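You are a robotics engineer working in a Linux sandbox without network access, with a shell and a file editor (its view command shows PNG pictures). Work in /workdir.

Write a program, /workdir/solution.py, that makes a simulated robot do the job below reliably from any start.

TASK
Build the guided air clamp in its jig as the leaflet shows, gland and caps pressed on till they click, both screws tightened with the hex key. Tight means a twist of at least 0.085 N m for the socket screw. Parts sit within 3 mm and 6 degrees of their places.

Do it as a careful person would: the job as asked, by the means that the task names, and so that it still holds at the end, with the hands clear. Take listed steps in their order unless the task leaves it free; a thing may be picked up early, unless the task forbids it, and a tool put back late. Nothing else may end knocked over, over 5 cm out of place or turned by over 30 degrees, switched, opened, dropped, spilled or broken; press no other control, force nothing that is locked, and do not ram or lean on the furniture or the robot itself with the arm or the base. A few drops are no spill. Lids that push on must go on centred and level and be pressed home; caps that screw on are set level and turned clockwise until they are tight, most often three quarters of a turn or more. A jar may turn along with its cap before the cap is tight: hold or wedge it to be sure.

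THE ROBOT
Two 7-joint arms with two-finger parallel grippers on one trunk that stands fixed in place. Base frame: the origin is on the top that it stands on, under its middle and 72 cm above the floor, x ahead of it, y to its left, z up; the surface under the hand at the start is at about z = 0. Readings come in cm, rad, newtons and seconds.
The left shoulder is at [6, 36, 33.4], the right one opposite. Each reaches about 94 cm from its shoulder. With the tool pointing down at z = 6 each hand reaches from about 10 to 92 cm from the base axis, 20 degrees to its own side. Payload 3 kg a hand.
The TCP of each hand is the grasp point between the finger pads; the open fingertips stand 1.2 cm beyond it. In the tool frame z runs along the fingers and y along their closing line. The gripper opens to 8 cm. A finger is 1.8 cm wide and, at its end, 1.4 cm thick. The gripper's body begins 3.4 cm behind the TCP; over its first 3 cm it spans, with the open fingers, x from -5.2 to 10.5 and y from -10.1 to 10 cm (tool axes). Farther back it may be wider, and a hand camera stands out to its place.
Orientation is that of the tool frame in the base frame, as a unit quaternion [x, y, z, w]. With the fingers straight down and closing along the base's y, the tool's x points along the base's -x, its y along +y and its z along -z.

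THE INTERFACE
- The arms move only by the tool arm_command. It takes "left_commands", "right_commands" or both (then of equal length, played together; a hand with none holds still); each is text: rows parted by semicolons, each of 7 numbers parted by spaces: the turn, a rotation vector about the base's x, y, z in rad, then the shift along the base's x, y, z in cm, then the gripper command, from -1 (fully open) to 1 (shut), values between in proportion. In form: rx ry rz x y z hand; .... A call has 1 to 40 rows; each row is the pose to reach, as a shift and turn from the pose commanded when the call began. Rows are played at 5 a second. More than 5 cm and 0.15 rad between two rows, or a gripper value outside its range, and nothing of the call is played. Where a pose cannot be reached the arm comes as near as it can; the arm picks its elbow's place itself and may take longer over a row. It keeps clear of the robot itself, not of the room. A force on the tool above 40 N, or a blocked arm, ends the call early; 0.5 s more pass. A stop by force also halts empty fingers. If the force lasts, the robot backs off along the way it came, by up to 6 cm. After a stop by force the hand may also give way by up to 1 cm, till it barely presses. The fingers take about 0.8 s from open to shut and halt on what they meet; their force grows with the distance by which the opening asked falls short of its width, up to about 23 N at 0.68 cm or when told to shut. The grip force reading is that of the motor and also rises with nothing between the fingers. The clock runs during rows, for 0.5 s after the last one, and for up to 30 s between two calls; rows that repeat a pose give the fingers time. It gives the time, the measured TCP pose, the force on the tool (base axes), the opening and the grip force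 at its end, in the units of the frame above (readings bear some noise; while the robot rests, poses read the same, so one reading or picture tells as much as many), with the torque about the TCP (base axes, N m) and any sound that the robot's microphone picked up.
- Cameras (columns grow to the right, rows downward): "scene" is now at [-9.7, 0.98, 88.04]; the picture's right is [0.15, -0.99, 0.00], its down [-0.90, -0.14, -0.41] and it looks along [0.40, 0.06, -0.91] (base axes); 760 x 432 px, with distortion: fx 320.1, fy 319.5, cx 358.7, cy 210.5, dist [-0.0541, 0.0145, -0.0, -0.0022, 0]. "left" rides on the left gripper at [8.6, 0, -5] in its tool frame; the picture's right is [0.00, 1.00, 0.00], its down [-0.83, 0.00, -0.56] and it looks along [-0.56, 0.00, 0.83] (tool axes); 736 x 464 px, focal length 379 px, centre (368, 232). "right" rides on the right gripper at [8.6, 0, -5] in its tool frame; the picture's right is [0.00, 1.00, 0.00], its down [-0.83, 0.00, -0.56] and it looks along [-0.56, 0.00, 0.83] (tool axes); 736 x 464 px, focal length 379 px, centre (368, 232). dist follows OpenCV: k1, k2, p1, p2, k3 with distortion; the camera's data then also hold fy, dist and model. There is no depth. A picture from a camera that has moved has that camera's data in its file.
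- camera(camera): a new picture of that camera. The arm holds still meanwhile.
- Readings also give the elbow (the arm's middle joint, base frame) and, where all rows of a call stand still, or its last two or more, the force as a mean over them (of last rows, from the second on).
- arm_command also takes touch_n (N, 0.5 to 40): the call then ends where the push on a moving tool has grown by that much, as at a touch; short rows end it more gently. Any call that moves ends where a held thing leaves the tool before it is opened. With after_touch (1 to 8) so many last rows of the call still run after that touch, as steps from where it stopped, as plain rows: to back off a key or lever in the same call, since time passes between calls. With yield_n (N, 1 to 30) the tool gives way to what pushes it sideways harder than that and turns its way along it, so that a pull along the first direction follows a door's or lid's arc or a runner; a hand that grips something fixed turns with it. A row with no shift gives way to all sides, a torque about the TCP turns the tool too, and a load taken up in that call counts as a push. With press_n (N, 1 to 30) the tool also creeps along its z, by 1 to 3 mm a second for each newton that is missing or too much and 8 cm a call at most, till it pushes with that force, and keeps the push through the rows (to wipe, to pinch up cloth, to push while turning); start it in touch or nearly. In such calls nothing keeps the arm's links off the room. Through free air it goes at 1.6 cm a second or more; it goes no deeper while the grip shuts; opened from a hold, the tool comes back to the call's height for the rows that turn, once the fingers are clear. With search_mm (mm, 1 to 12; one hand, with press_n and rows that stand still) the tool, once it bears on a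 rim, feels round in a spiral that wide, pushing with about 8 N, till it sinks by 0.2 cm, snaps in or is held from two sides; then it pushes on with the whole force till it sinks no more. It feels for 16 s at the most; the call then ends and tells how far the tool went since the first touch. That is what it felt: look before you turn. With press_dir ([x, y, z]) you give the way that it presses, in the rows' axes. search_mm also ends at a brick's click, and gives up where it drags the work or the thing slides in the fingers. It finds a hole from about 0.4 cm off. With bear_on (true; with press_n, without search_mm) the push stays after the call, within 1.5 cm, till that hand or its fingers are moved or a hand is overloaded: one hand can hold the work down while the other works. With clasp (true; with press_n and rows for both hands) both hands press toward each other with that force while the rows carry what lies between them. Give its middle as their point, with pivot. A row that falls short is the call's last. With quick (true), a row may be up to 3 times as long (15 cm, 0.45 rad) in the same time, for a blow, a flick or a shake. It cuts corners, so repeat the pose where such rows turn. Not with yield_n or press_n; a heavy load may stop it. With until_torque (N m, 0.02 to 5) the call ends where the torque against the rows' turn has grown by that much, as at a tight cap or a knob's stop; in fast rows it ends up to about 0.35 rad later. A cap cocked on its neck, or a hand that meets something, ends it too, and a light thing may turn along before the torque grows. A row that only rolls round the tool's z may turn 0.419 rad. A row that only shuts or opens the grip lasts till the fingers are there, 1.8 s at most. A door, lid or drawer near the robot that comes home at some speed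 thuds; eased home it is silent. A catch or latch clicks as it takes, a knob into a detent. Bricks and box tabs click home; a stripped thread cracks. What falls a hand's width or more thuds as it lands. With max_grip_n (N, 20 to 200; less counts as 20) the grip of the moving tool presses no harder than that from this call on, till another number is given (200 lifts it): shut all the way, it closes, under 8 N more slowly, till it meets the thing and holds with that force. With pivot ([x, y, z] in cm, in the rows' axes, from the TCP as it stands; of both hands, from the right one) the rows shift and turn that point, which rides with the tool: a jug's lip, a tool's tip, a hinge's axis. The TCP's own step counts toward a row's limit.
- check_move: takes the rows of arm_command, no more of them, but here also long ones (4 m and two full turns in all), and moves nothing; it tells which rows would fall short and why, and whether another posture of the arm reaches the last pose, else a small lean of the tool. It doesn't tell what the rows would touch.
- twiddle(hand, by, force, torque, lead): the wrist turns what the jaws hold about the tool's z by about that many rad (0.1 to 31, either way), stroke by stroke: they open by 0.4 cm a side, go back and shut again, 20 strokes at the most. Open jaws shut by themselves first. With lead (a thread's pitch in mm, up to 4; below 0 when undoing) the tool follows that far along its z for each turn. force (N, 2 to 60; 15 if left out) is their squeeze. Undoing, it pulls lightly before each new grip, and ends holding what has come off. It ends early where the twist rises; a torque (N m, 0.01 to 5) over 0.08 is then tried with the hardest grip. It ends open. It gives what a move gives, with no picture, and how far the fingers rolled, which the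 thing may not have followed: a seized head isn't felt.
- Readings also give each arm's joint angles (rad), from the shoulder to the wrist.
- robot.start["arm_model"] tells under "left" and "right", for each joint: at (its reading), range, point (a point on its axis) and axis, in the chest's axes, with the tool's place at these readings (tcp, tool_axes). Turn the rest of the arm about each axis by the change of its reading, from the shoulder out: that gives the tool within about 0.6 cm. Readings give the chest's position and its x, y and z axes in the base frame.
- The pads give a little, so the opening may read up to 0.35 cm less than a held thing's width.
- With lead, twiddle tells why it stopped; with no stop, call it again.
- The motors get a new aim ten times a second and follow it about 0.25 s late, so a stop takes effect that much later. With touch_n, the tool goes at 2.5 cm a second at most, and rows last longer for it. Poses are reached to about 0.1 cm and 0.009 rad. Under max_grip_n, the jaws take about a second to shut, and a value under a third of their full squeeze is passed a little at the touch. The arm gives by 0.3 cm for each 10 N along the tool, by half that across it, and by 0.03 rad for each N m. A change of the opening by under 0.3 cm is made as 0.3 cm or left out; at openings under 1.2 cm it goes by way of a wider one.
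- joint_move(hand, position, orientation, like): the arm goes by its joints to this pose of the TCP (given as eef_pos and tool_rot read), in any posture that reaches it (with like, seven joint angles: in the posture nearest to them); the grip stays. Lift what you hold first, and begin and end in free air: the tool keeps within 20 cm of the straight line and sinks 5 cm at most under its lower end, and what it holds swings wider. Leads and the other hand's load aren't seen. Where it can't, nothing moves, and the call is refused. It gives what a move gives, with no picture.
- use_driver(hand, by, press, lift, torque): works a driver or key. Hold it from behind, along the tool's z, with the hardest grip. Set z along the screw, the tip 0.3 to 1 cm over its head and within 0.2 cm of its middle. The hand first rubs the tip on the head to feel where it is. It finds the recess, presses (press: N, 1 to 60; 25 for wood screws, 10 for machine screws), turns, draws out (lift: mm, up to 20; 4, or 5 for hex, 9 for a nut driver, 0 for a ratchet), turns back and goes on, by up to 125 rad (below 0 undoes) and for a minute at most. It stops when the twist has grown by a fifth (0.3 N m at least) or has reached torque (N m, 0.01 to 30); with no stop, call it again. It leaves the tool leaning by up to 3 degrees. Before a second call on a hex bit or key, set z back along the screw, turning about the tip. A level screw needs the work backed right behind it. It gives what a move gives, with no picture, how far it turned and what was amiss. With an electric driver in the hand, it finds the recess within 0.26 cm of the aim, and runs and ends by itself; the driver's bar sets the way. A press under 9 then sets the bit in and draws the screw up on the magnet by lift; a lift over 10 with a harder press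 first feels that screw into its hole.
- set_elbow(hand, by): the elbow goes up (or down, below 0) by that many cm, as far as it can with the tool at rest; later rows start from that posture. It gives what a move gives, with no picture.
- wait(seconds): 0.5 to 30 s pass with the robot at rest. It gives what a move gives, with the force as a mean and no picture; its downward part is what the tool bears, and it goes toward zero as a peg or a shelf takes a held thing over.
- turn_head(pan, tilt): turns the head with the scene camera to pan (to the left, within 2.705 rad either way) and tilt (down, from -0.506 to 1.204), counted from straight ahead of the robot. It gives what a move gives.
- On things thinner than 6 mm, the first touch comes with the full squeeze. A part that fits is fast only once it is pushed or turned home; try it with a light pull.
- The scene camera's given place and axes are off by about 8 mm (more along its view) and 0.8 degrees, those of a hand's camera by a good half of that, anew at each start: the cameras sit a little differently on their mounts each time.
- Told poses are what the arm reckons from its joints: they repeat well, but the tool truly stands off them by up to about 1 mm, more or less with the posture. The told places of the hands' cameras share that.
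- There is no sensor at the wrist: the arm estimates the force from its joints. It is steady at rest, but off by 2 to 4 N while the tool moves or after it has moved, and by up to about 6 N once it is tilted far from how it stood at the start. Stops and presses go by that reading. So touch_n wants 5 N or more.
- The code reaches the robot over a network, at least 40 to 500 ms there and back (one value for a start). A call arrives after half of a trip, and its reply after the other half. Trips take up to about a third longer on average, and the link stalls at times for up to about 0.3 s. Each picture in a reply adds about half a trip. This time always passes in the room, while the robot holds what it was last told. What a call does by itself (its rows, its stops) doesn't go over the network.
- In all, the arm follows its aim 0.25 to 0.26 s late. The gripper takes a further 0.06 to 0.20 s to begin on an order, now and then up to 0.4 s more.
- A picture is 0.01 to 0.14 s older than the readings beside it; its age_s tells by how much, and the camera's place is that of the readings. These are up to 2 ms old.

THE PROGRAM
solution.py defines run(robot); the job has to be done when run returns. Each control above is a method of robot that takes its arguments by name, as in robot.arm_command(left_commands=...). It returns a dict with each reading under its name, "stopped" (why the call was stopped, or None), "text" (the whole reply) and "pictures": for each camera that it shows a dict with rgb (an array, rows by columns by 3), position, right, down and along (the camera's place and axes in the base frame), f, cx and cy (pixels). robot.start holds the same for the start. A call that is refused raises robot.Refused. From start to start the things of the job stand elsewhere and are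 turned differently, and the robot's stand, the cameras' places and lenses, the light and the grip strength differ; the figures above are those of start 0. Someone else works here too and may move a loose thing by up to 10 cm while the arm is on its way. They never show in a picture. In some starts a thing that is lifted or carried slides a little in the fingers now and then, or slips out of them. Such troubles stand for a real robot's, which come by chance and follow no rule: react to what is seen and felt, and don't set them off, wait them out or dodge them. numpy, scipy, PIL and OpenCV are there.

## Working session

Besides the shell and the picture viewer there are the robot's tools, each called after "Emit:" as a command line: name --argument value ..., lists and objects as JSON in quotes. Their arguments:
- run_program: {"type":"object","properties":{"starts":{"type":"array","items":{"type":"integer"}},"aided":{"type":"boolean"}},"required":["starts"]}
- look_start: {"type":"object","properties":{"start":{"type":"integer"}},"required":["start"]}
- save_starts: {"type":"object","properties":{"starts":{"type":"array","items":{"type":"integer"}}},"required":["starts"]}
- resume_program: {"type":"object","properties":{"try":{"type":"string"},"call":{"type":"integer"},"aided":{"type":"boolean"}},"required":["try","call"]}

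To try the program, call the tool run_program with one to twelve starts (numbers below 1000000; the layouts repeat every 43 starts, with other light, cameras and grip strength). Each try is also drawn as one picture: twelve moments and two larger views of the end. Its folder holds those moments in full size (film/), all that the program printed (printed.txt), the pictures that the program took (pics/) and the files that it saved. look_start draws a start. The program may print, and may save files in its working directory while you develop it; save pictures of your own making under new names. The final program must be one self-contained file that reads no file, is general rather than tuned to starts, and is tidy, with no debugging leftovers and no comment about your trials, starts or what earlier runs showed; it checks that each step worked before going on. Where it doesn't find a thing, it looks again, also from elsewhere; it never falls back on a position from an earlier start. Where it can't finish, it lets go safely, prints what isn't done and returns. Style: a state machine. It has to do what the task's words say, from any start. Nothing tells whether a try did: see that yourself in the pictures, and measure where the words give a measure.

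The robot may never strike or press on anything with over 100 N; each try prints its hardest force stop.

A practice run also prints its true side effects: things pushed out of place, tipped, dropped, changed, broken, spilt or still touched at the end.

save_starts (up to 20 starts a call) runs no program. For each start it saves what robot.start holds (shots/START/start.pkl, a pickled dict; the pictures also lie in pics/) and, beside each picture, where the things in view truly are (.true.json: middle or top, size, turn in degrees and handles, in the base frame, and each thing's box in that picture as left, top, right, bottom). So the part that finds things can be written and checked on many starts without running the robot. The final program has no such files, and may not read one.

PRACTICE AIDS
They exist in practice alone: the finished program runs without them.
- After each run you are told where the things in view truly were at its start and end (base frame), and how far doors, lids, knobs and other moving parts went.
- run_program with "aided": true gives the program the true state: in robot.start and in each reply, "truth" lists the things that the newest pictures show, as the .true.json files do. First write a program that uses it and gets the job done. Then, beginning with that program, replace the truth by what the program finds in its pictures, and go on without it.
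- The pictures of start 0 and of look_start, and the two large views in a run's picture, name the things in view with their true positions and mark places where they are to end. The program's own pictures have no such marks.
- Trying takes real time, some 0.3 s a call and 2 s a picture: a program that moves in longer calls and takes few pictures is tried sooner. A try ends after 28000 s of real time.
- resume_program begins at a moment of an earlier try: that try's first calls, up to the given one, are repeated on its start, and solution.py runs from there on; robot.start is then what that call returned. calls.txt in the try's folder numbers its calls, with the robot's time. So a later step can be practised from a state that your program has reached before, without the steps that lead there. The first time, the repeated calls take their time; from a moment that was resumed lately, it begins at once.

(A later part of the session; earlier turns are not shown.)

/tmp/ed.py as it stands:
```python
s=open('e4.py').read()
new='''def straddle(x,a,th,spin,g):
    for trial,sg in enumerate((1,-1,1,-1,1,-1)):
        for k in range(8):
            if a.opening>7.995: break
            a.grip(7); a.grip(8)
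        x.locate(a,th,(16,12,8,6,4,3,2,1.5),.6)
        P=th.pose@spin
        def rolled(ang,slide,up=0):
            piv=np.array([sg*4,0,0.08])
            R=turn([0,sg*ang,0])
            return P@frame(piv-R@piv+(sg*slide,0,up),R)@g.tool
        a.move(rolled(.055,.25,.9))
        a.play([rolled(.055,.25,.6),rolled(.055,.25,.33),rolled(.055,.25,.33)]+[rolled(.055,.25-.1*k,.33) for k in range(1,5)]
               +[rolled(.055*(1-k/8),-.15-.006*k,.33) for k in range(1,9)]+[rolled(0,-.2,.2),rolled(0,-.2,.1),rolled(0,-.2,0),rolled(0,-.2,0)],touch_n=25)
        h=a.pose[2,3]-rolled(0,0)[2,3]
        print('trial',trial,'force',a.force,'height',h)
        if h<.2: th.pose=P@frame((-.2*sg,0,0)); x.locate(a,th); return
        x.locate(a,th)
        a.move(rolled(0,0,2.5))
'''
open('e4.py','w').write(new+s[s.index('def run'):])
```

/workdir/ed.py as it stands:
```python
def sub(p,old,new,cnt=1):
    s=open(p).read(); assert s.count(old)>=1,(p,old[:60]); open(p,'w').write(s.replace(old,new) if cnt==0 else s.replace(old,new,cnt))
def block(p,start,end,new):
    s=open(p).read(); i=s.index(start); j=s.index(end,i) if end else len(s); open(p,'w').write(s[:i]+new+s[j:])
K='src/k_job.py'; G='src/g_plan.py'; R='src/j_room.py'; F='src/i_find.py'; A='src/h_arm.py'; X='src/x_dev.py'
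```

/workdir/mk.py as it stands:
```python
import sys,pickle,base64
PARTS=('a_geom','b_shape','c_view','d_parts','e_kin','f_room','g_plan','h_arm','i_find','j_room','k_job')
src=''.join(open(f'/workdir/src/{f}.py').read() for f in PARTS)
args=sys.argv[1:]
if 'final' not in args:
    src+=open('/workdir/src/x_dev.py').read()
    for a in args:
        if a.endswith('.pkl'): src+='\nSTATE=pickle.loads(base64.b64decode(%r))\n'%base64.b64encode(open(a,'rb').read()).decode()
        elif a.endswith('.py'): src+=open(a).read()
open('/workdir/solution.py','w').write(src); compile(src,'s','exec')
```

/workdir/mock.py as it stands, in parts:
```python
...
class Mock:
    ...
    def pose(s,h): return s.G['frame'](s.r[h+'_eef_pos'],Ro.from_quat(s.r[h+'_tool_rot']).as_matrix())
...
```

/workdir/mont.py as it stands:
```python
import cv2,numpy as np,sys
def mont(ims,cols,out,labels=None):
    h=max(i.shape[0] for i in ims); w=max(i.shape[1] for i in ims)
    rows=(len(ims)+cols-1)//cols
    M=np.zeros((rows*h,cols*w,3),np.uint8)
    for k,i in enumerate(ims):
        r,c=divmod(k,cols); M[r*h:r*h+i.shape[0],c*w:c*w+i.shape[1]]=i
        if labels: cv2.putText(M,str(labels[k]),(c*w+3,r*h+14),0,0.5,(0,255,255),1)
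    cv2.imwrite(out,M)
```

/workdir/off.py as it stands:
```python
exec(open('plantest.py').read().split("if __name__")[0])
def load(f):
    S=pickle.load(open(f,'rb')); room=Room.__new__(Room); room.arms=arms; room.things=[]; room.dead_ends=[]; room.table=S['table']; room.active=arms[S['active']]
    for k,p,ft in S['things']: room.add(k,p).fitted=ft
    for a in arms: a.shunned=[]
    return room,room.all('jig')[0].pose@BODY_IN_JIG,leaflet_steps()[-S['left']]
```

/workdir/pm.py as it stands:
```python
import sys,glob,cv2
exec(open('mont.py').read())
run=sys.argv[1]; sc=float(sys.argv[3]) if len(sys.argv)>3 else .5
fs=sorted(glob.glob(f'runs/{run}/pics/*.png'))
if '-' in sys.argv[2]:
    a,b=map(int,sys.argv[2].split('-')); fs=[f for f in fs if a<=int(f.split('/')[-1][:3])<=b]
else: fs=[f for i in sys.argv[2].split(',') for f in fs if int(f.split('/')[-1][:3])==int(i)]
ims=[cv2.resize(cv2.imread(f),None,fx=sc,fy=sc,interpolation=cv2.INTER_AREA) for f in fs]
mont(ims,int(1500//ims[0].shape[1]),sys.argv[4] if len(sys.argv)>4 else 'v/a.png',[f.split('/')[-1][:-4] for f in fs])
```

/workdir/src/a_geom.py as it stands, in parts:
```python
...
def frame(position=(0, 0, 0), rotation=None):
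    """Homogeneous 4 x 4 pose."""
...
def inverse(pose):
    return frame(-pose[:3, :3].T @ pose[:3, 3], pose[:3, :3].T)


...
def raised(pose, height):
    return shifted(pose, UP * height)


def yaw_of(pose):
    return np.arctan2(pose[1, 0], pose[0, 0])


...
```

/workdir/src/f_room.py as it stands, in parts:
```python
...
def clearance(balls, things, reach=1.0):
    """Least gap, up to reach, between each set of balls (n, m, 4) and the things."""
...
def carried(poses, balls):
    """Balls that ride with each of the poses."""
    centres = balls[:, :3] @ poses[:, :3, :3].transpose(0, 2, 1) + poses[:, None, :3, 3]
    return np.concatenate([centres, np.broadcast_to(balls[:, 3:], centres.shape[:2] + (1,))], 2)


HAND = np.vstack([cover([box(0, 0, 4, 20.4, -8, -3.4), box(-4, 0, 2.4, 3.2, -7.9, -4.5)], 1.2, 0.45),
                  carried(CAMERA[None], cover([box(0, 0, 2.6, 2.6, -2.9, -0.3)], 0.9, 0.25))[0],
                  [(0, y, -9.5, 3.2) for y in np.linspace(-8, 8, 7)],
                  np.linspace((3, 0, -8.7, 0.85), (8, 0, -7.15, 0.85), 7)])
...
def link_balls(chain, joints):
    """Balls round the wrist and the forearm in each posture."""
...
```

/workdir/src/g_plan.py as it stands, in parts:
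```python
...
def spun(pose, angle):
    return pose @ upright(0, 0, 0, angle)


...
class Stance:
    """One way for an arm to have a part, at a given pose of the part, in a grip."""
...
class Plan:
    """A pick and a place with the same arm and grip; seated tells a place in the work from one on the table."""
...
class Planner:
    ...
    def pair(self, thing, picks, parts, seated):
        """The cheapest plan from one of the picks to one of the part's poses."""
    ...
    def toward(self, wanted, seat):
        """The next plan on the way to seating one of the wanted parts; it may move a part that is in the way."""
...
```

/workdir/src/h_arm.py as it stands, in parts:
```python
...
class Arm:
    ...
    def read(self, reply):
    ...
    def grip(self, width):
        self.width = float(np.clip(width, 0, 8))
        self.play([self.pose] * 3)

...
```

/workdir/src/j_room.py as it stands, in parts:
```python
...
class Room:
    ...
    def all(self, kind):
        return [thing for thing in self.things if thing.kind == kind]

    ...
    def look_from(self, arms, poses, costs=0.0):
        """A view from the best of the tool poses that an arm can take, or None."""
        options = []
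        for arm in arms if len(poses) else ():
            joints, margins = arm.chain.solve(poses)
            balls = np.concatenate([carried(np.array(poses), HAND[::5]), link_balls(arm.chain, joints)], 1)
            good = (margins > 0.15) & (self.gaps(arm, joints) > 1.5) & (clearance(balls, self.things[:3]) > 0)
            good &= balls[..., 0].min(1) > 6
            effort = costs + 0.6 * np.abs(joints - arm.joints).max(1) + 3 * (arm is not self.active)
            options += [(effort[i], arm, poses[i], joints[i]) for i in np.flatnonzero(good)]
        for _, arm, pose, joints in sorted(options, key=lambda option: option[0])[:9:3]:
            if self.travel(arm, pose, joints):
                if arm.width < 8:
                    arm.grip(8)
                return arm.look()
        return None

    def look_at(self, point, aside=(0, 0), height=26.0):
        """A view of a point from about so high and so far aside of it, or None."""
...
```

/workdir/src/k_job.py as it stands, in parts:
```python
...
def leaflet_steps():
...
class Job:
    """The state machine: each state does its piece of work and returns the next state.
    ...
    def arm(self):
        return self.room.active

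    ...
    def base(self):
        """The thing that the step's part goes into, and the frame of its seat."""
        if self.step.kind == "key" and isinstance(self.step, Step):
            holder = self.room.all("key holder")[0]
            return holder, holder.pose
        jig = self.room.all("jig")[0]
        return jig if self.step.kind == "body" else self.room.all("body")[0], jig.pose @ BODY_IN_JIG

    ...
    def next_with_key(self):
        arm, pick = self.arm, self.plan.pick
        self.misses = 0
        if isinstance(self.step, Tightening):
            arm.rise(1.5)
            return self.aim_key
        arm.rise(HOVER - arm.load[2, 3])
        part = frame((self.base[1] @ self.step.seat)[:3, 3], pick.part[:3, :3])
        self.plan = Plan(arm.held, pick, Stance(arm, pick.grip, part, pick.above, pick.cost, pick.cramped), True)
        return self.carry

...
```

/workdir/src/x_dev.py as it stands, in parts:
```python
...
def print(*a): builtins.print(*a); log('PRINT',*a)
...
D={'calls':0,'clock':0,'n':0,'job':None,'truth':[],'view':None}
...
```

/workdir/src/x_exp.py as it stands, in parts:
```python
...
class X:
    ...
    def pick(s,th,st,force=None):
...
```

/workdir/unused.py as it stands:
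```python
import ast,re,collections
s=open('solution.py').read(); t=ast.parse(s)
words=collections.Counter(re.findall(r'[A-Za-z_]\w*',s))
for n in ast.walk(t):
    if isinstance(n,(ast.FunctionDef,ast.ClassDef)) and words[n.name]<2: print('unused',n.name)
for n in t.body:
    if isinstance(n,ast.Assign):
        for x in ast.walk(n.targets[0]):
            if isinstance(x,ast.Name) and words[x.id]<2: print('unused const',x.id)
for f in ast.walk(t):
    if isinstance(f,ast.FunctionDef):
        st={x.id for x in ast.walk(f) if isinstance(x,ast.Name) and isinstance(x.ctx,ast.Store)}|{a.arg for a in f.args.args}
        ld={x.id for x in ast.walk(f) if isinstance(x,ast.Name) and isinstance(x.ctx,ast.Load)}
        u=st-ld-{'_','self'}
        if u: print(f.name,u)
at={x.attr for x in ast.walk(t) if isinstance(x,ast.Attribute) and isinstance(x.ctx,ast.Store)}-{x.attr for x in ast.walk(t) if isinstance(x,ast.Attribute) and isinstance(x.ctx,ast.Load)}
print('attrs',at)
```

Emit:
run_program --starts '[147,148,152,153,154]' --aided true

```text
start 147: the program ran to its end; ended at 144 s after 53 calls; force stops 0; side effects: none; picture: runs/072_start147/film.png
truly, at the start (base frame, cm): cylinder body middle [30.8, 26.4, 3.0], turned 66.0 degrees; piston middle [21.5, 30.7, 5.2], turned -89.0 degrees; bumper ring middle [22.3, 6.7, 0.5], turned 28.0 degrees; guide bush middle [19.9, 2.1, 1.3], turned 173.0 degrees; guide rod middle [44.0, 35.5, 5.6], turned -90.0 degrees; guide bush middle [48.9, 26.7, 1.3], turned 26.0 degrees; guide rod middle [44.0, 29.5, 5.6], turned -90.0 degrees; push plate middle [32.9, -10.8, 0.6], turned -103.0 degrees; seal plate middle [10.0, -9.1, 0.4], turned 102.0 degrees; port block middle [26.1, -32.5, 1.5], turned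 84.0 degrees; rod gland middle [40.9, 7.8, 0.9], turned 31.0 degrees; lock cap middle [36.3, -0.5, 0.8], turned -136.0 degrees; lock cap middle [31.1, -0.5, 0.8], turned -45.0 degrees; lock cap middle [34.1, -19.5, 0.8], turned 172.0 degrees; socket screw middle [40.5, 24.1, 1.9], turned -18.0 degrees; socket screw middle [24.8, 0.1, 1.9], turned -36.0 degrees
truly, at the end (base frame, cm): cylinder body middle [33.8, 10.1, 3.8], turned -90.0 degrees; piston middle [21.5, 30.7, 5.2], turned -89.0 degrees; bumper ring middle [22.3, 6.7, 0.5], turned 28.0 degrees; guide bush middle [19.9, 2.1, 1.3], turned 173.0 degrees; guide rod middle [44.0, 35.5, 5.6], turned -90.0 degrees; guide bush middle [48.9, 26.7, 1.3], turned 26.0 degrees; guide rod middle [44.0, 29.5, 5.6], turned -90.0 degrees; push plate middle [32.9, -10.8, 0.6], turned -103.0 degrees; seal plate middle [31.8, 10.1, 3.4], turned -90.0 degrees; port block middle [26.1, -32.5, 1.5], turned 84.0 degrees; rod gland middle [40.9, 7.8, 0.9], turned 31.0 degrees; lock cap middle [36.3, -0.5, 0.8], turned -136.0 degrees; lock cap middle [31.1, -0.5, 0.8], turned -45.0 degrees; socket screw middle [40.5, 24.1, 1.9], turned -18.0 degrees; socket screw middle [24.8, 0.1, 1.9], turned -36.0 degrees; tee handle hex key middle [44.0, -17.0, 7.5], turned -90.0 degrees
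MODE A
WEDGED 8.0 [-8.6, -0.2, 0.2] [0.17, -0.11, -1.14]
  play 18 False [30.94  9.85  4.57] [-0.1, -0.1, -0.9] [0.2, -0.01, -0.13]
  play 2 True [31.02  9.88  4.58] [-6.3, -2.0, -0.6] [0.14, -0.06, -0.15]
  play 40 True [30.15  9.8   4.54] [0.0, -0.7, -1.3] [0.04, -0.01, 0.01]
  play 2 True [30.39  9.93  4.65] [-0.3, -1.5, 1.2] [0.11, 0.04, 0.0]
  play 40 True [29.21  9.83  4.53] [0.0, 0.5, 0.1] [0.1, -0.12, 0.08]
  play 2 True [29.47  9.89  4.51] [-1.0, 0.0, -0.1] [0.14, -0.19, 0.05]
  play 40 True [28.45  9.81  4.61] [1.3, 0.4, -1.6] [0.14, -0.02, -0.08]
  play 3 True [27.06  9.9   6.55] [1.9, -0.6, -0.8] [0.08, 0.04, -0.03]
The clamp is built, both screws are tight and the key is back in its holder.

start 148: the program ran to its end; ended at 156 s after 68 calls; force stops 0; side effects: none; picture: runs/072_start148/film.png
truly, at the start (base frame, cm): cylinder body middle [46.6, 42.1, 3.0], turned 93.0 degrees; piston middle [30.6, 33.6, 5.2], turned -95.0 degrees; bumper ring middle [10.7, 11.2, 0.5], turned -116.0 degrees; guide bush middle [45.2, 8.3, 1.3], turned 141.0 degrees; guide rod middle [39.0, 30.5, 5.6], turned -90.0 degrees; guide bush middle [19.8, 12.5, 1.3], turned 30.0 degrees; guide rod middle [39.0, 24.5, 5.6], turned -90.0 degrees; push plate middle [33.6, -7.5, 0.6], turned 91.0 degrees; seal plate middle [29.8, -25.8, 0.4], turned 76.0 degrees; port block middle [28.3, -39.0, 1.5], turned 130.0 degrees; rod gland middle [22.5, 19.1, 0.9], turned 78.0 degrees; lock cap middle [20.4, -9.5, 0.8], turned 27.0 degrees; lock cap middle [42.6, -29.5, 0.8], turned 110.0 degrees; lock cap middle [19.9, 7.1, 0.8], turned -171.0 degrees; tee handle hex key middle [39.0, -22.0, 7.5], turned -90.0 degrees; leaflet middle [59.9, -6.9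, 13.3], turned -94.0 degrees
truly, at the end (base frame, cm): cylinder body middle [28.8, 4.9, 3.8], turned -90.0 degrees; bumper ring middle [10.7, 11.2, 0.5], turned -116.0 degrees; push plate middle [33.6, -7.5, 0.6], turned 91.0 degrees; seal plate middle [26.8, 4.9, 3.4], turned 90.0 degrees; port block middle [28.3, -39.0, 1.5], turned 130.0 degrees; rod gland middle [22.5, 19.1, 0.9], turned 78.0 degrees; lock cap middle [20.4, -9.5, 0.8], turned 27.0 degrees; lock cap middle [42.6, -29.5, 0.8], turned 110.0 degrees; lock cap middle [19.9, 7.1, 0.8], turned -171.0 degrees; tee handle hex key middle [39.0, -22.0, 7.5], turned -90.0 degrees; leaflet middle [59.9, -6.9, 13.3], turned -94.0 degrees
MODE B
WEDGED 8.01 [-6.4, -3.1, 0.6] [-0.12, 0.22, 1.41]
  play 18 False [26.07  5.06  4.56] [-0.5, -0.7, 1.1] [-0.02, 0.29, 0.23]
  play 2 True [26.13  5.05  4.57] [-6.3, -0.3, 1.8] [-0.08, 0.29, 0.17]
  play 40 True [25.26  5.01  4.6 ] [-0.6, 1.0, 1.0] [-0.01, 0.22, -0.2]
  play 2 True [25.38  5.04  4.61] [-4.2, -0.5, 2.9] [-0.15, 0.21, -0.41]
  play 40 True [24.41  5.06  4.44] [2.3, 0.4, 0.1] [-0.08, 0.39, -0.17]
  play 2 True [24.73  5.05  4.55] [1.3, 0.3, 0.6] [-0.11, 0.37, -0.22]
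  play 40 True [23.59  5.02  4.51] [2.5, -0.1, -1.4] [-0.19, 0.28, -0.17]
  play 3 True [22.13  5.08  6.52] [1.4, -0.8, -0.6] [-0.01, 0.26, -0.22]
The clamp is built, both screws are tight and the key is back in its holder.

start 152: the program ran to its end; ended at 128 s after 58 calls; force stops 1, the hardest at 40 N; side effects: none; picture: runs/072_start152/film.png
truly, at the start (base frame, cm): cylinder body middle [30.4, 45.9, 3.0], turned -102.0 degrees; piston middle [22.7, 24.2, 5.2], turned -97.0 degrees; bumper ring middle [30.9, 37.6, 0.5], turned -125.0 degrees; guide bush middle [29.9, 31.5, 1.3], turned -80.0 degrees; guide rod middle [44.0, 30.5, 5.6], turned -90.0 degrees; guide bush middle [48.9, -5.8, 1.3], turned 1.0 degrees; guide rod middle [44.0, 24.5, 5.6], turned -90.0 degrees; push plate middle [31.4, -29.6, 0.6], turned -175.0 degrees; seal plate middle [26.1, -5.0, 0.4], turned -174.0 degrees; port block middle [24.3, -39.8, 1.5], turned -59.0 degrees; rod gland middle [36.9, 22.0, 0.9], turned 5.0 degrees; lock cap middle [25.8, 0.7, 0.8], turned -79.0 degrees; lock cap middle [15.4, -10.0, 0.8], turned -7.0 degrees; lock cap middle [50.7, -11.7, 0.8], turned -58.0 degrees; socket screw middle [39.2, 26.9, 1.9], turned -17.0 degrees; leaflet middle [66.9, 8.2, 13.3], turned -88.0 degrees
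truly, at the end (base frame, cm): cylinder body middle [33.7, 5.1, 3.8], turned -90.0 degrees; bumper ring middle [30.9, 37.6, 0.5], turned -125.0 degrees; guide bush middle [48.9, -5.8, 1.3], turned 1.0 degrees; push plate middle [31.4, -29.6, 0.6], turned -175.0 degrees; seal plate middle [31.6, 5.1, 3.4], turned 90.0 degrees; port block middle [24.3, -39.8, 1.5], turned -59.0 degrees; lock cap middle [25.8, 0.7, 0.8], turned -79.0 degrees; lock cap middle [15.4, -10.0, 0.8], turned -7.0 degrees; lock cap middle [50.7, -11.7, 0.8], turned -58.0 degrees; socket screw middle [29.3, 15.7, 1.9], turned -62.0 degrees; tee handle hex key middle [44.0, -22.0, 7.5], turned -90.0 degrees; leaflet middle [69.2, 5.8, 13.3], turned -85.0 degrees
MODE C
  play 18 True [28.85  5.08  4.52] [1.1, -2.2, 0.8] [0.14, -0.07, 0.13]
  play 3 True [27.42  5.18  6.52] [1.7, -1.9, 0.2] [0.17, 0.13, -0.06]
The clamp is built, both screws are tight and the key is back in its holder.

start 153: the program ran to its end; ended at 107 s after 49 calls; force stops 0; side effects: none; picture: runs/072_start153/film.png
truly, at the start (base frame, cm): cylinder body middle [18.4, 15.3, 3.0], turned -173.0 degrees; piston middle [27.7, 15.2, 5.2], turned -72.0 degrees; bumper ring middle [37.4, 26.1, 0.5], turned 15.0 degrees; guide bush middle [50.1, -18.4, 1.3], turned 38.0 degrees; guide rod middle [44.0, 25.5, 5.6], turned -90.0 degrees; guide bush middle [18.7, -8.2, 1.3], turned 123.0 degrees; guide rod middle [44.0, 19.5, 5.6], turned -90.0 degrees; push plate middle [17.0, 2.6, 0.6], turned 46.0 degrees; seal plate middle [8.0, -17.4, 0.4], turned -81.0 degrees; port block middle [35.0, -13.6, 1.5], turned -30.0 degrees; rod gland middle [23.3, 32.8, 0.9], turned -105.0 degrees;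 lock cap middle [19.7, -19.7, 0.8], turned 102.0 degrees; lock cap middle [33.3, 14.1, 0.8], turned -63.0 degrees; lock cap middle [51.4, -26.7, 0.8], turned -86.0 degrees; socket screw middle [49.1, -5.0, 1.9], turned 150.0 degrees; socket screw middle [49.7, 1.0, 1.9], turned -135.0 degrees
truly, at the end (base frame, cm): cylinder body middle [18.4, 15.3, 3.0], turned -173.0 degrees; piston middle [27.7, 15.2, 5.2], turned -72.0 degrees; bumper ring middle [37.4, 26.1, 0.5], turned 15.0 degrees; guide bush middle [50.1, -18.4, 1.3], turned 38.0 degrees; guide rod middle [44.0, 25.5, 5.6], turned -90.0 degrees; guide bush middle [18.7, -8.2, 1.3], turned 123.0 degrees; guide rod middle [36.8, 39.2, 0.5], turned -76.0 degrees; push plate middle [17.0, 2.6, 0.6], turned 46.0 degrees; seal plate middle [8.0, -17.4, 0.4], turned -81.0 degrees; port block middle [35.0, -13.6, 1.5], turned -30.0 degrees; rod gland middle [23.3, 32.8, 0.9], turned -105.0 degrees; lock cap middle [19.7, -19.7, 0.8], turned 102.0 degrees; lock cap middle [33.3, 14.1, 0.8], turned -63.0 degrees; lock cap middle [51.4, -26.7, 0.8], turned -86.0 degrees; socket screw middle [49.1, -5.0, 1.9], turned 150.0 degrees; socket screw middle [49.7, 1.0, 1.9], turned -135.0 degrees
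MODE R
SKEW 5.424239870823333 [35.4 33.5  0.5]
END [(array([44. , 25.5,  5.6]), array([0., 0., 1.])), (array([36.9, 39. ,  0.5]), array([-0.98, -0.21, -0.01]))]

start 154: the program ran to its end; ended at 109 s after 49 calls; force stops 0; side effects: none; picture: runs/072_start154/film.png
truly, at the start (base frame, cm): cylinder body middle [13.6, 0.1, 3.0], turned -87.0 degrees; piston middle [24.2, -0.2, 5.2], turned -67.0 degrees; bumper ring middle [21.1, -11.2, 0.5], turned 52.0 degrees; guide bush middle [10.4, -15.5, 1.3], turned -164.0 degrees; guide rod middle [44.0, 5.5, 5.6], turned -90.0 degrees; guide bush middle [31.1, -7.7, 1.3], turned 118.0 degrees; guide rod middle [44.0, -0.5, 5.6], turned -90.0 degrees; push plate middle [47.4, -59.7, 0.6], turned -119.0 degrees; seal plate middle [51.4, -30.0, 0.4], turned 105.0 degrees; port block middle [24.2, -20.2, 1.5], turned 39.0 degrees; rod gland middle [32.2, 15.8, 0.9], turned -180.0 degrees; lock cap middle [25.3, -26.5, 0.8], turned -106.0 degrees; lock cap middle [49.9, -19.8, 0.8], turned 92.0 degrees; socket screw middle [52.4, -39.8, 1.9], turned 40.0 degrees; tee handle hex key middle [44.0, -47.0, 7.5], turned -90.0 degrees; leaflet middle [67.1, -25.9, 13.3], turned -88.0 degrees
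truly, at the end (base frame, cm): cylinder body middle [13.6, 0.1, 3.0], turned -87.0 degrees; piston middle [24.2, -0.2, 5.2], turned -67.0 degrees; bumper ring middle [21.1, -11.2, 0.5], turned 52.0 degrees; guide bush middle [10.4, -15.5, 1.3], turned -164.0 degrees; guide rod middle [44.0, 5.5, 5.6], turned -90.0 degrees; guide bush middle [31.1, -7.7, 1.3], turned 118.0 degrees; guide rod middle [50.5, 16.4, 0.5], turned -46.0 degrees; push plate middle [47.4, -59.7, 0.6], turned -119.0 degrees; seal plate middle [51.4, -30.0, 0.4], turned 105.0 degrees; port block middle [24.2, -20.2, 1.5], turned 39.0 degrees; rod gland middle [32.2, 15.8, 0.9], turned -180.0 degrees; lock cap middle [25.3, -26.5, 0.8], turned -106.0 degrees; lock cap middle [49.9, -19.8, 0.8], turned 92.0 degrees; lock cap middle [21.7, -37.4, 0.8], turned 6.0 degrees; socket screw middle [39.5, 1.8, 1.9], turned -92.0 degrees; leaflet middle [67.1, -25.9, 13.3], turned -88.0 degrees
MODE R
SKEW 5.424239870823333 [52.  10.8  0.5]
END [(array([44. ,  5.5,  5.6]), array([-0., -0.,  1.])), (array([50.5, 16.4,  0.5]), array([ 0.73,  0.69, -0.03]))]
```

```bash
cd /workdir; cut -c1-220 runs/072_start152/log.txt | head -90; echo; grep -n -i "stop\|trouble" runs/067_start152/log.txt | head; cut -c1-200 runs/072_start153/log.txt | tail -32
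```

```text
PRINT MODE C
choose call 0 t=0 body
   PLAN body left seat c1.6 tilt 30 from [30.42 45.95  3.02] grip [-0.    1.3   5.19] w 4
grasp call 6 t=19 
      sight v2 [-0.05 -0.11 -0.01] [ 0.   0.  -0.5] 0.89/380
      [3 ] z=5.26 err [-0.02  0.01  0.  ] f [1.0, -2.0, 2.0] w 3.99   
insert call 14 t=37 
      inspect v3 [ 0.03 -0.06  0.05] [-0.1 -0.2 -0. ] 0.90/236
      measure_work v3 [ 0.02 -0.05  0.02] [-0.  0. -0.] 1.00/164
      [19 touch_=6] z=7.13 err [ 0.01 -0.07  1.44] f [2.8, -2.9, -3.6] w 3.99 stopped in row 7 (left hand): the force on the tool changed   
      height 1.09
      [10 press_=10 search=3] z=6.05 err [ 0.    0.07 -1.08] f [1.4, -4.1, -3.0] w 3.99 stopped in row 10 (left hand): the force on the tool passed   
check_seat call 21 t=60 
      measure_work v4 [ 0.   -0.04  0.02] [ 0.  0. -0.] 0.99/198
      seen_in_seat v4 [0.05 0.05 0.02] [] 0.81/372
      seen_in_seat v4 [ 0.05  0.05 -0.44] [] 0.79/372
      SEAT body 0.02 v4
choose call 23 t=62 seal
   PLAN seal left seat c3.8 tilt 20 from [26.09 -4.94  0.3 ] grip [ 0.   -0.25  1.52] w 7.97
grasp call 26 t=66 
      sight v6 [-0.07 -0.01  0.01] [-0.  -0.  -0.1] 1.00/196
      [20 touch_=16] z=1.94 err [-0.02 -0.08  2.01] f [0.0, -0.9, 2.4] w 8.01 stopped in row 7 (left hand): the force on the tool changed   
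      [20 touch_=32] z=1.89 err [-0.02  0.01  1.95] f [-1.9, 3.0, 5.9] w 8.01 stopped in row 14 (left hand): the force on the tool changed  
      sight v7 [0.18 0.01 0.  ] [-0.  -0.  -4.1] 0.34/196
      sight v7 [0.18 0.01 0.  ] [-0.  -0.  -4.1] 0.34/196
      [14 touch_=25] z=2.17 err [-0.09 -0.17  0.51] f [-4.5, 2.0, 15.2] w 8.01   
      [20 touch_=16] z=2.12 err [ 0.05 -0.08  1.95] f [0.2, -0.4, 4.3] w 8.01 stopped in row 8 (left hand): the force on the tool changed   
      [20 touch_=32] z=1.97 err [ 0.03 -0.06  1.85] f [-0.4, -0.3, -0.3] w 8.01 stopped in row 14 (left hand): the force on the tool changed  
      sight v8 [0.22 0.03 0.  ] [-0.  -0.  -1.1] 0.18/196
      sight v8 [-0.37 -0.32  0.  ] [-0.  -0.  -1.1] 0.99/196
insert call 47 t=109 
      inspect v9 [ 0.   -0.03  0.03] [ 0.1 -0.8 -0. ] 0.93/184
      measure_work v9 [0.05 0.11 0.02] [-0.   0.2  0.1] 0.91/334
      [17 touch_=6] z=4.52 err [-0.04 -0.01  0.44] f [0.5, -1.7, 0.2] w 7.91 stopped in row 14 (left hand): the force on the tool changed  
      height 0.09
PRINT   play 18 True [28.85  5.08  4.52] [1.1, -2.2, 0.8] [0.14, -0.07, 0.13]
PRINT   play 3 True [27.42  5.18  6.52] [1.7, -1.9, 0.2] [0.17, 0.13, -0.06]
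check_seat call 56 t=125 
      measure_work v10 [-0.01  0.11 -0.01] [-0.1 -0.   0.1] 0.85/210
      seen_in_seat v10 [-0.09  0.04  0.12] [] 0.87/140
      seen_in_seat v10 [-0.08  0.04 -0.34] [] 0.88/142
      SEAT seal 0.12 v10
choose call 58 t=128 
finish call 58 t=128 
PRINT The clamp is built, both screws are tight and the key is back in its holder.
END 127.6

13:      [19 touch_=6] z=6.02 err [ 0.01 -0.03  0.37] f [4.1, -3.2, -1.8] w 3.99 stopped in row 18 (left hand): the force on the tool changed  
34:      [22 touch_=8] z=9.49 err [0.02 0.04 0.39] f [0.8, 0.6, 0.1] w 0.91 stopped in row 22 (right hand): the force on the tool change  
52:      [23 touch_=8] z=8.32 err [0.02 0.01 0.28] f [2.0, -2.8, 0.2] w 2.06 stopped in row 23 (left hand): the force on the tool changed  
65:      [27 touch_=8] z=8.56 err [-0.    0.07  0.54] f [2.5, 1.0, 1.5] w 3.11 stopped in row 27 (right hand): the force on the tool change  
89:      [23 touch_=6] z=8.49 err [-0.01 -0.01  0.29] f [-1.1, -0.3, 0.2] w 1.93 stopped in row 23 (left hand): the force on the tool changed  
106:      [23 touch_=6] z=8.46 err [-0.02 -0.03  0.3 ] f [0.4, 1.2, 2.3] w 2.03 stopped in row 23 (right hand): the force on the tool change  
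176:      [17 touch_=6] z=12.73 err [ 0.02 -0.02  0.44] f [0.6, -1.9, 1.8] w 1.71 stopped in row 16 (left hand): the force on the tool changed  
194:      [17 touch_=6] z=12.76 err [0.05 0.09 0.5 ] f [1.3, 0.7, 0.9] w 1.71 stopped in row 17 (right hand): the force on the tool change  
212:      [17 touch_=6] z=12.65 err [0.02 0.07 0.42] f [0.5, 1.1, 1.2] w 1.68 stopped in row 17 (right hand): the force on the tool change  
228:      [20 touch_=16] z=1.70 err [-0.09  0.01  1.74] f [-0.8, -0.8, 0.0] w 7.98 stopped in row 4 (left hand): the force on the tool changed   
      inspect v3 [-0.05  0.01 -0.06] [-0.  -0.1  0. ] 0.48/58
      inspect v3 [-0.03  0.01  0.01] [-0.   0.1  0.2] 0.50/102
      inspect v3 [ 0.    0.01 -0.02] [-0.  -0.1  0. ] 0.37/114
      inspect v3 [0.08 0.02 0.05] [-0.  0.  0.] 0.58/67
      inspect v3 [-0.   -0.   -0.08] [-0.  -0.3  0.1] 0.45/107
      [15 touch_=6] z=1.61 err [0.02 0.01 0.31] f [0.7, -0.4, 2.0] w 0.87 stopped in row 14 (left hand): the force on the tool changed  
      height -0.05
      sight v4 [ 0.05  0.07 -0.01] [ 0.5 -0.3 -0.4] 0.70/139
      sight v4 [ 0.14  0.27 -0.01] [ 1.6 -0.9 -0.6] 0.64/138
choose call 21 t=56 rod
PRINT SKEW 5.424239870823333 [35.4 33.5  0.5]
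grasp call 24 t=65 
      sight v6 [-0.13  0.05 -0.  ] [-1.8  1.1 -0.9] 0.54/101
      sight v6 [-0.13  0.05 -0.  ] [-1.8  1.1 -0.9] 0.52/101
      [3 ] z=1.61 err [0.   0.05 0.  ] f [0.4, -0.4, 1.7] w 0.89   
set_down call 32 t=83 
      inspect v7 [-0.02 -0.   -0.04] [ 0. -0. -0.] 0.09/44
      inspect v7 [-0.03 -0.   -0.04] [ 0. -0. -0.] 0.09/45
      inspect v7 [-0. -0. -0.] [-0. -0.  0.] 0.07/44
      inspect v7 [0.01 0.   0.01] [-0.  0. -0.] 0.05/43
      inspect v7 [0.02 0.   0.02] [-0.  0.  0.] 0.04/45
      inspect v7 [0.05 0.   0.07] [-0.  0.  0.] 0.05/44
      inspect v7 [0.   0.   0.01] [-0.  0.  0.] 0.05/44
      [15 touch_=6] z=1.60 err [0.01 0.05 0.29] f [1.5, -0.7, 0.2] w 0.89 stopped in row 15 (left hand): the force on the tool changed  
      height -0.05
      sight v8 [ 0.13 -0.04  0.  ] [ 0.1 -0.  -0.5] 0.08/101
      sight v8 [-0.33 -0.87 -0.  ] [ 0.1 -0.1 -2.4] 0.15/102
search call 40 t=97 
   SEEK rod [38.01 38.04  0.49] -> (array([36.9 , 39.04,  0.5 ]), 'tilt', 91, 'TRUE [36.8, 39.2, 0.5] tilt 90 yaw -76.0') v12
choose call 49 t=106 rod
PRINT END [(array([44. , 25.5,  5.6]), array([0., 0., 1.])), (array([36.9, 39. ,  0.5]), array([-0.98, -0.21, -0.01]))]
END 106.4
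```

View /workdir/runs/072_start152/film.png

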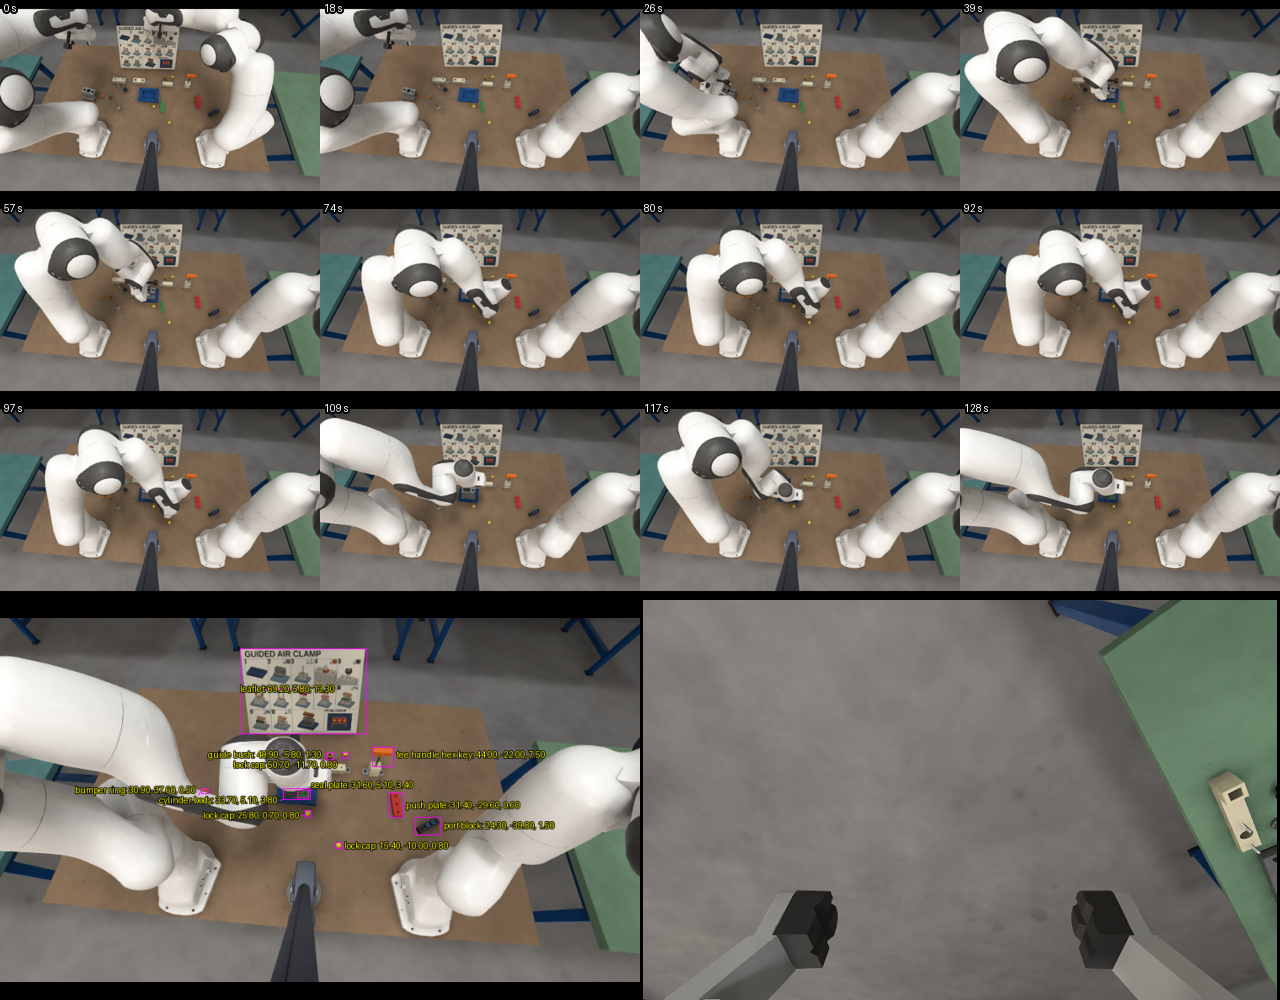

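```bash
cd /workdir && ls runs/072_start152/film runs/071_start371/film | tr '\n' ' '; cat > fm.py <<'E'
import sys,glob,cv2
exec(open('mont.py').read())
ims=[];L=[]
for run in ('072_start152','067_start152','071_start371'):
    fs=sorted(glob.glob(f'runs/{run}/film/*.png')); fs=[f for f in fs if cv2.imread(f).shape[1]>=700][:12]
    for f in [fs[i] for i in (0,1,2,3,7,9,10,11)]:
        im=cv2.imread(f)[30:190,270:455].copy(); ims.append(im); L.append(f.split('/')[-1][:-4])
mont(ims,8,'v/a.png',L)
E
python fm.py; head -8 runs/072_start152/calls.txt; python pm.py 071_start371 365,367,371,376,386,388,390,392,397,401 .4 v/b.png
```

```text
runs/071_start371/film: 00_0s.png 01_25s.png 02_55s.png 03_79s.png 04_136s.png 05_177s.png 06_228s.png 07_290s.png 08_366s.png 09_472s.png 10_598s.png 11_738s.png  runs/072_start152/film: 00_0s.png 01_18s.png 02_26s.png 03_39s.png 04_57s.png 05_74s.png 06_80s.png 07_92s.png 08_97s.png 09_109s.png 10_117s.png 11_128s.png 1 12.1 s joint_move
2 15.1 s joint_move
3 17.6 s joint_move
4 19.4 s joint_move
5 19.5 s check_move
6 19.6 s camera
7 26.4 s arm_command
8 26.5 s cameraTraceback (most recent call last):
  File "/workdir/fm.py", line 6, in <module>
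    for f in [fs[i] for i in (0,1,2,3,7,9,10,11)]:
              ~~^^^
IndexError: list index out of range
```

View /workdir/v/a.png

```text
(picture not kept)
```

```bash
cd /workdir && cat > fm.py <<'E'
import sys,glob,cv2
exec(open('mont.py').read())
ims=[];L=[]
for run in ('072_start152','067_start152','071_start371'):
    fs=sorted(glob.glob(f'runs/{run}/film/*.png'))
    for f in [fs[i] for i in (0,1,2,3,7,9,10,11)]:
        im=cv2.imread(f); im=cv2.resize(im,(760,round(760*im.shape[0]/im.shape[1])))[30:190,270:455].copy(); ims.append(im); L.append(f.split('/')[-1][:-4])
mont(ims,8,'v/a.png',L)
E
python fm.py
```

```text
(no output)
```

View /workdir/v/a.png

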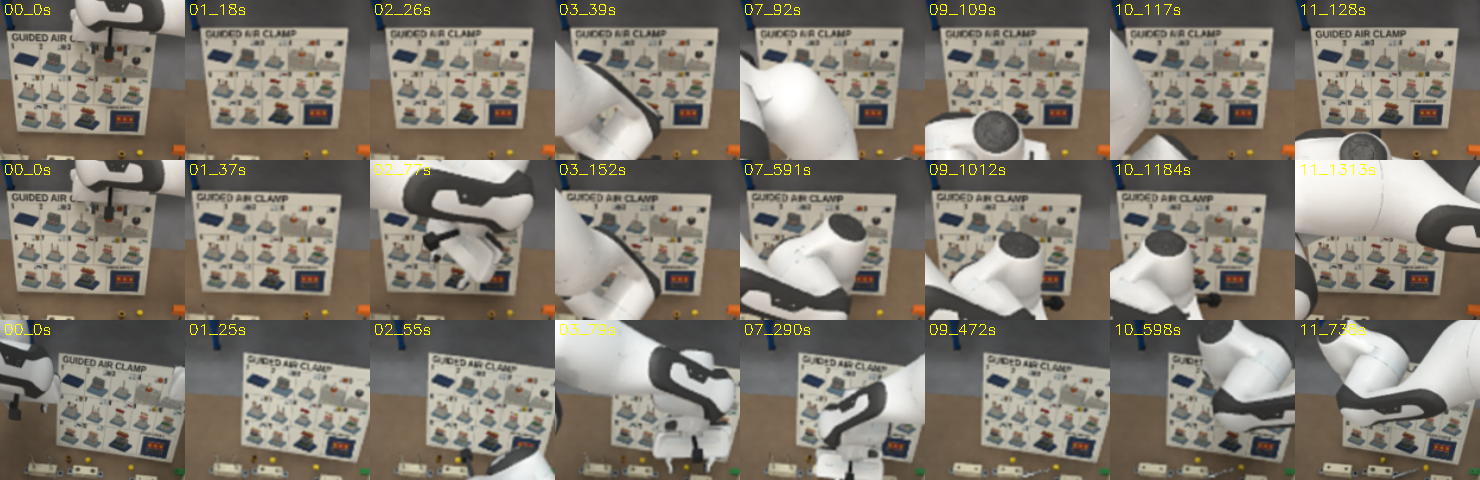

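```bash
cd /workdir && grep -n "^def clearance" -A22 src/f_room.py; cat > fm.py <<'E'
import sys,glob,cv2
exec(open('mont.py').read())
ims=[];L=[]
for f in sorted(glob.glob(f'runs/071_start327/film/*.png')):
    im=cv2.imread(f); im=cv2.resize(im,(760,round(760*im.shape[0]/im.shape[1])))[130:250,400:560]; ims.append(cv2.resize(im,None,fx=1.5,fy=1.5)); L.append(f.split('/')[-1][:-4])
mont(ims,6,'v/b.png',L)
E
python fm.py; ls runs/071_start327/pics | grep png | tail -22 | tr '\n' ' '; python pm.py 071_start327 $(ls runs/071_start327/pics | grep png | tail -15 | cut -c1-3 | tr '\n' ',' | sed 's/,$//') .4 v/a.png
```

```text
65:def clearance(balls, things, reach=1.0):
66-    """Least gap, up to reach, between each set of balls (n, m, 4) and the things."""
67-    flat = balls.reshape(-1, 4)
68-    gaps = np.full(len(flat), float(reach))
69-    low, high = flat[:, :3] - flat[:, 3:] - reach, flat[:, :3] + flat[:, 3:] + reach
70-    for thing in things:
71-        corners = apply(thing.pose, np.vstack(thing.shape.corners))
72-        (left, front, _), (right, back, top) = corners.min(0), corners.max(0)
73-        near = np.flatnonzero(low[:, 2] < top)
74-        near = near[(low[near, 0] < right) & (high[near, 0] > left) & (low[near, 1] < back) & (high[near, 1] > front)]
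75-        if len(near):
76-            gaps[near] = np.minimum(gaps[near], thing.distance(flat[near, :3]) - flat[near, 3])
77-    return gaps.reshape(balls.shape[:2]).min(1, initial=reach)
78-
79-
80-def cover(solids, spacing, radius):
81-    """Balls (x, y, z, radius) on the surfaces of the solids' boxes."""
82-    points = []
83-    for _, centre, half in solids:
84-        grid = np.stack(np.meshgrid(*[np.linspace(-1, 1, int(np.ceil(2 * size / spacing)) + 1) for size in half]), -1)
85-        points.append(centre + half * grid[np.abs(grid).max(-1) == 1])
86-    points = np.vstack(points)
87-    return np.c_[points, np.full(len(points), radius)]
572_left.png 576_left.png 578_left.png 586_left.png 592_left.png 603_right.png 605_right.png 613_right.png 619_right.png 623_right.png 632_left.png 634_left.png 639_left.png 641_left.png 643_left.png 645_left.png 648_left.png 650_left.png 659_left.png 733_left.png 803_left.png 817_left.png 
```

View /workdir/v/a.png

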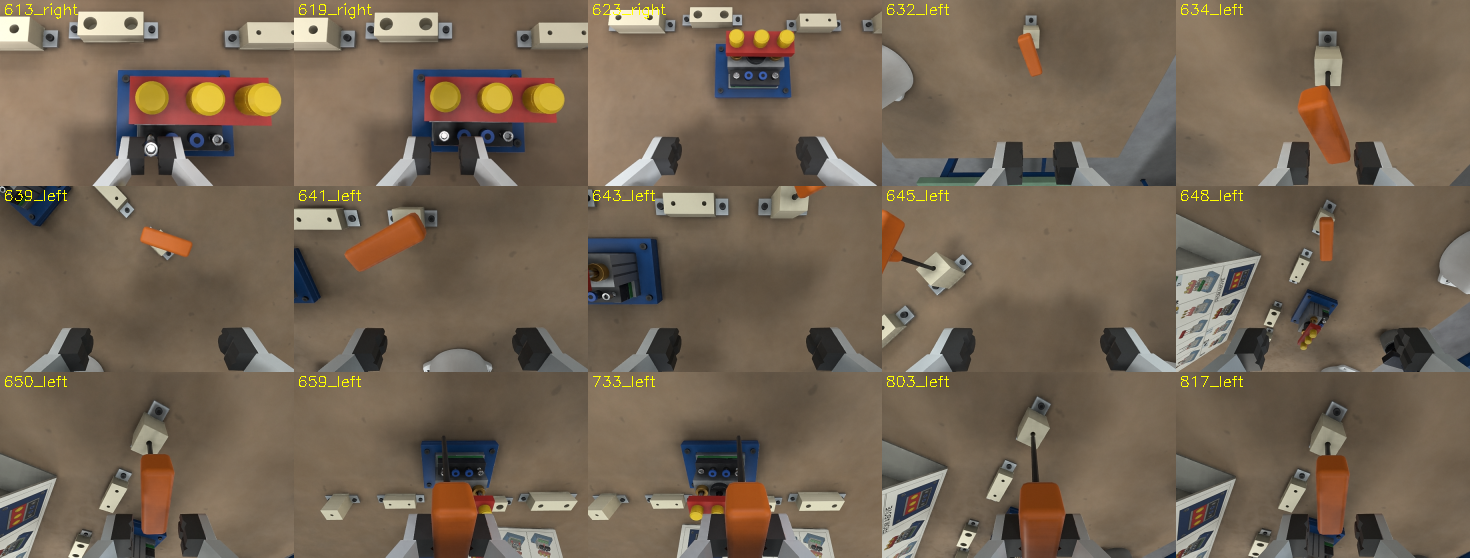

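View /workdir/v/b.png

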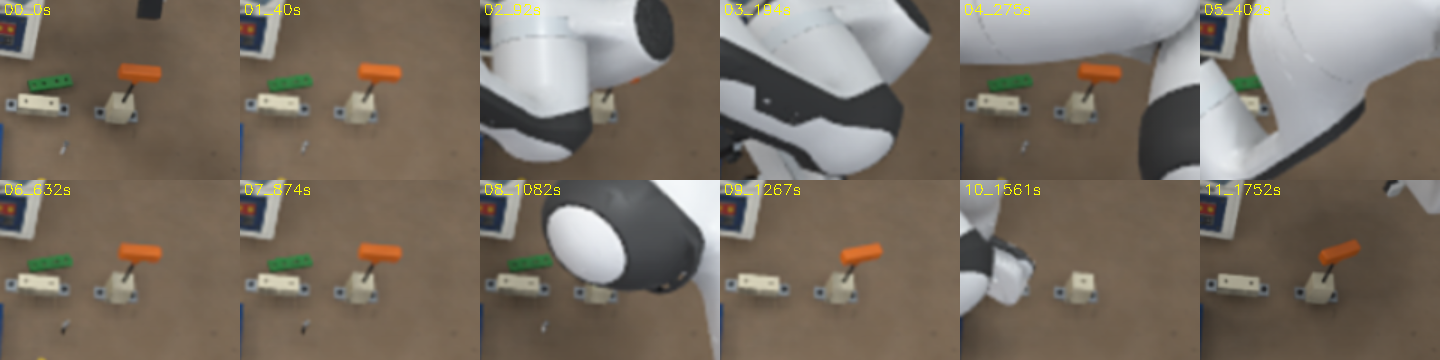

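```bash
cd /workdir && cat > e12.py <<'E'
exec(open('ed.py').read())
sub(K,'''        part = frame((self.base[1] @ self.step.seat)[:3, 3], pick.part[:3, :3])
        self.plan = Plan(arm.held, pick, Stance(arm, pick.grip, part, pick.above, pick.cost, pick.cramped), True)
''','''        seat = self.base[1] @ self.step.seat
        part = frame(seat[:3, 3], pick.part[:3, :3])
        self.plan = Plan(arm.held, pick, Stance(arm, pick.grip, part, pick.above, pick.cost, pick.cramped), True)
        if abs(part[:3, 0] @ seat[:3, 1]) > 0.2:  # it had been turned in its holder, and goes back square
            self.plan = Planner(self.room).pair(arm.held, [pick], [seat, spun(seat, np.pi)], True) or self.plan
''')
sub(R,'''            effort = costs + 0.6 * np.abs(joints - arm.joints).max(1) + 3 * (arm is not self.active)
''','''            effort = costs + 0.6 * np.abs(joints - arm.joints).max(1) + 3 * (arm is not self.active)
            effort += 1.2 * (6 - clearance(balls, self.all("leaflet"), 6))
''')
E
python e12.py && python mk.py && cat > t17.py <<'E'
import sys,types
exec(open('off.py').read())
for run in ('067_start147','067_start148','067_start153'):
    f=[f for f in sorted(glob.glob(f'runs/{run}/s[0-9]*.pkl')) if pickle.load(open(f,'rb'))['left']==3][0]
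    for ang in (0,0.47,-0.6):
        room,B,step=load(f); key=room.all('key')[0]; key.pose=spun(key.pose,ang)
        plan=Planner(room).toward([key],B@raised(step.head,0.6)); arm=plan.arm; room.active=arm; arm.held=key; arm.in_hand=inverse(plan.grip.tool); arm.rise=lambda h:True
        job=Job.__new__(Job); job.room=room; job.plan=plan; job.steps=leaflet_steps()[-1:]
        Job.next_with_key(job) if 0 else None
        D.update(calls=0,clock=0); job.next_with_key(); p=job.plan
        print(run,ang,arm.side,np.degrees([yaw_of(plan.pick.part),yaw_of(p.place.part)]).round(),p.place.part[:3,3].round(1),round(p.cost,1),p.place.cramped); arm.held=None
    L=room.all('leaflet')
    def travel(arm,pose,joints):
        balls=np.concatenate([carried(pose[None],HAND[::5]),link_balls(arm.chain,joints[None])],1); print('  ',arm.side,pose[:3,3].round(),clearance(balls,L,10).round(1),end=''); return False
    room.travel=travel
    J=room.all('jig')[0].middle
    for d in ((12,0,0),(17,8,0)):
        room.look_at(J+d,(9,0)); print()
E
sed -i 's/^        D.update(calls=0,clock=0); job/        globals().get("D",{}).update(calls=0,clock=0); job/' t17.py; timeout 120 python t17.py 2>&1 | tail -20
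```

```text
067_start147 0 right [90. 90.] [ 44.1 -17.    0.3] 0.5 False
067_start147 0.47 right [117.  90.] [ 44.1 -17.    0.3] 0.5 False
067_start147 -0.6 right [56. 90.] [ 44.1 -17.    0.3] 0.6 False
   right [51. 14. 18.] [6.6]   right [49.  4. 20.] [7.9]   right [45. 14. 18.] [10.]
   right [50. 22. 18.] [7.3]   right [51. 13. 18.] [7.7]   right [49. 13. 20.] [7.1]
067_start148 0 left [-90. -90.] [ 39.  -22.    0.4] 0.4 False
067_start148 0.47 left [-63. -90.] [ 39.  -22.    0.4] 0.5 False
067_start148 -0.6 left [-125.  -90.] [ 39.  -22.    0.4] 0.5 False
   left [42.  5. 20.] [7.4]   left [43.  6. 18.] [6.7]   left [41.  4. 20.] [7.9]
   left [52. 21. 16.] [7.2]   left [44. 18. 20.] [7.]   left [45.  9. 18.] [5.]
067_start153 0 left [-90. -90.] [ 44.  -27.1   0.4] 0.4 False
067_start153 0.47 left [-63. -91.] [ 44.  -27.1   0.4] 0.5 False
067_start153 -0.6 left [-124.  -91.] [ 44.  -27.1   0.4] 0.5 False
   left [47. -0. 20.] [5.5]   left [46. -1. 20.] [6.8]   left [46.  5. 18.] [8.7]
   left [48.  8. 18.] [6.7]   left [52.  8. 29.] [8.]   left [44.  8. 16.] [10.]
```

```bash
cd /workdir && python mk.py final && python unused.py; awk 'length>120' solution.py; cp solution.py final_v2.py; cp -r src src_bak6; python -c "import solution; print('ok')"; diff final_v1.py final_v2.py | grep -c '^[<>]'
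```

```text
attrs set()
ok
48
```

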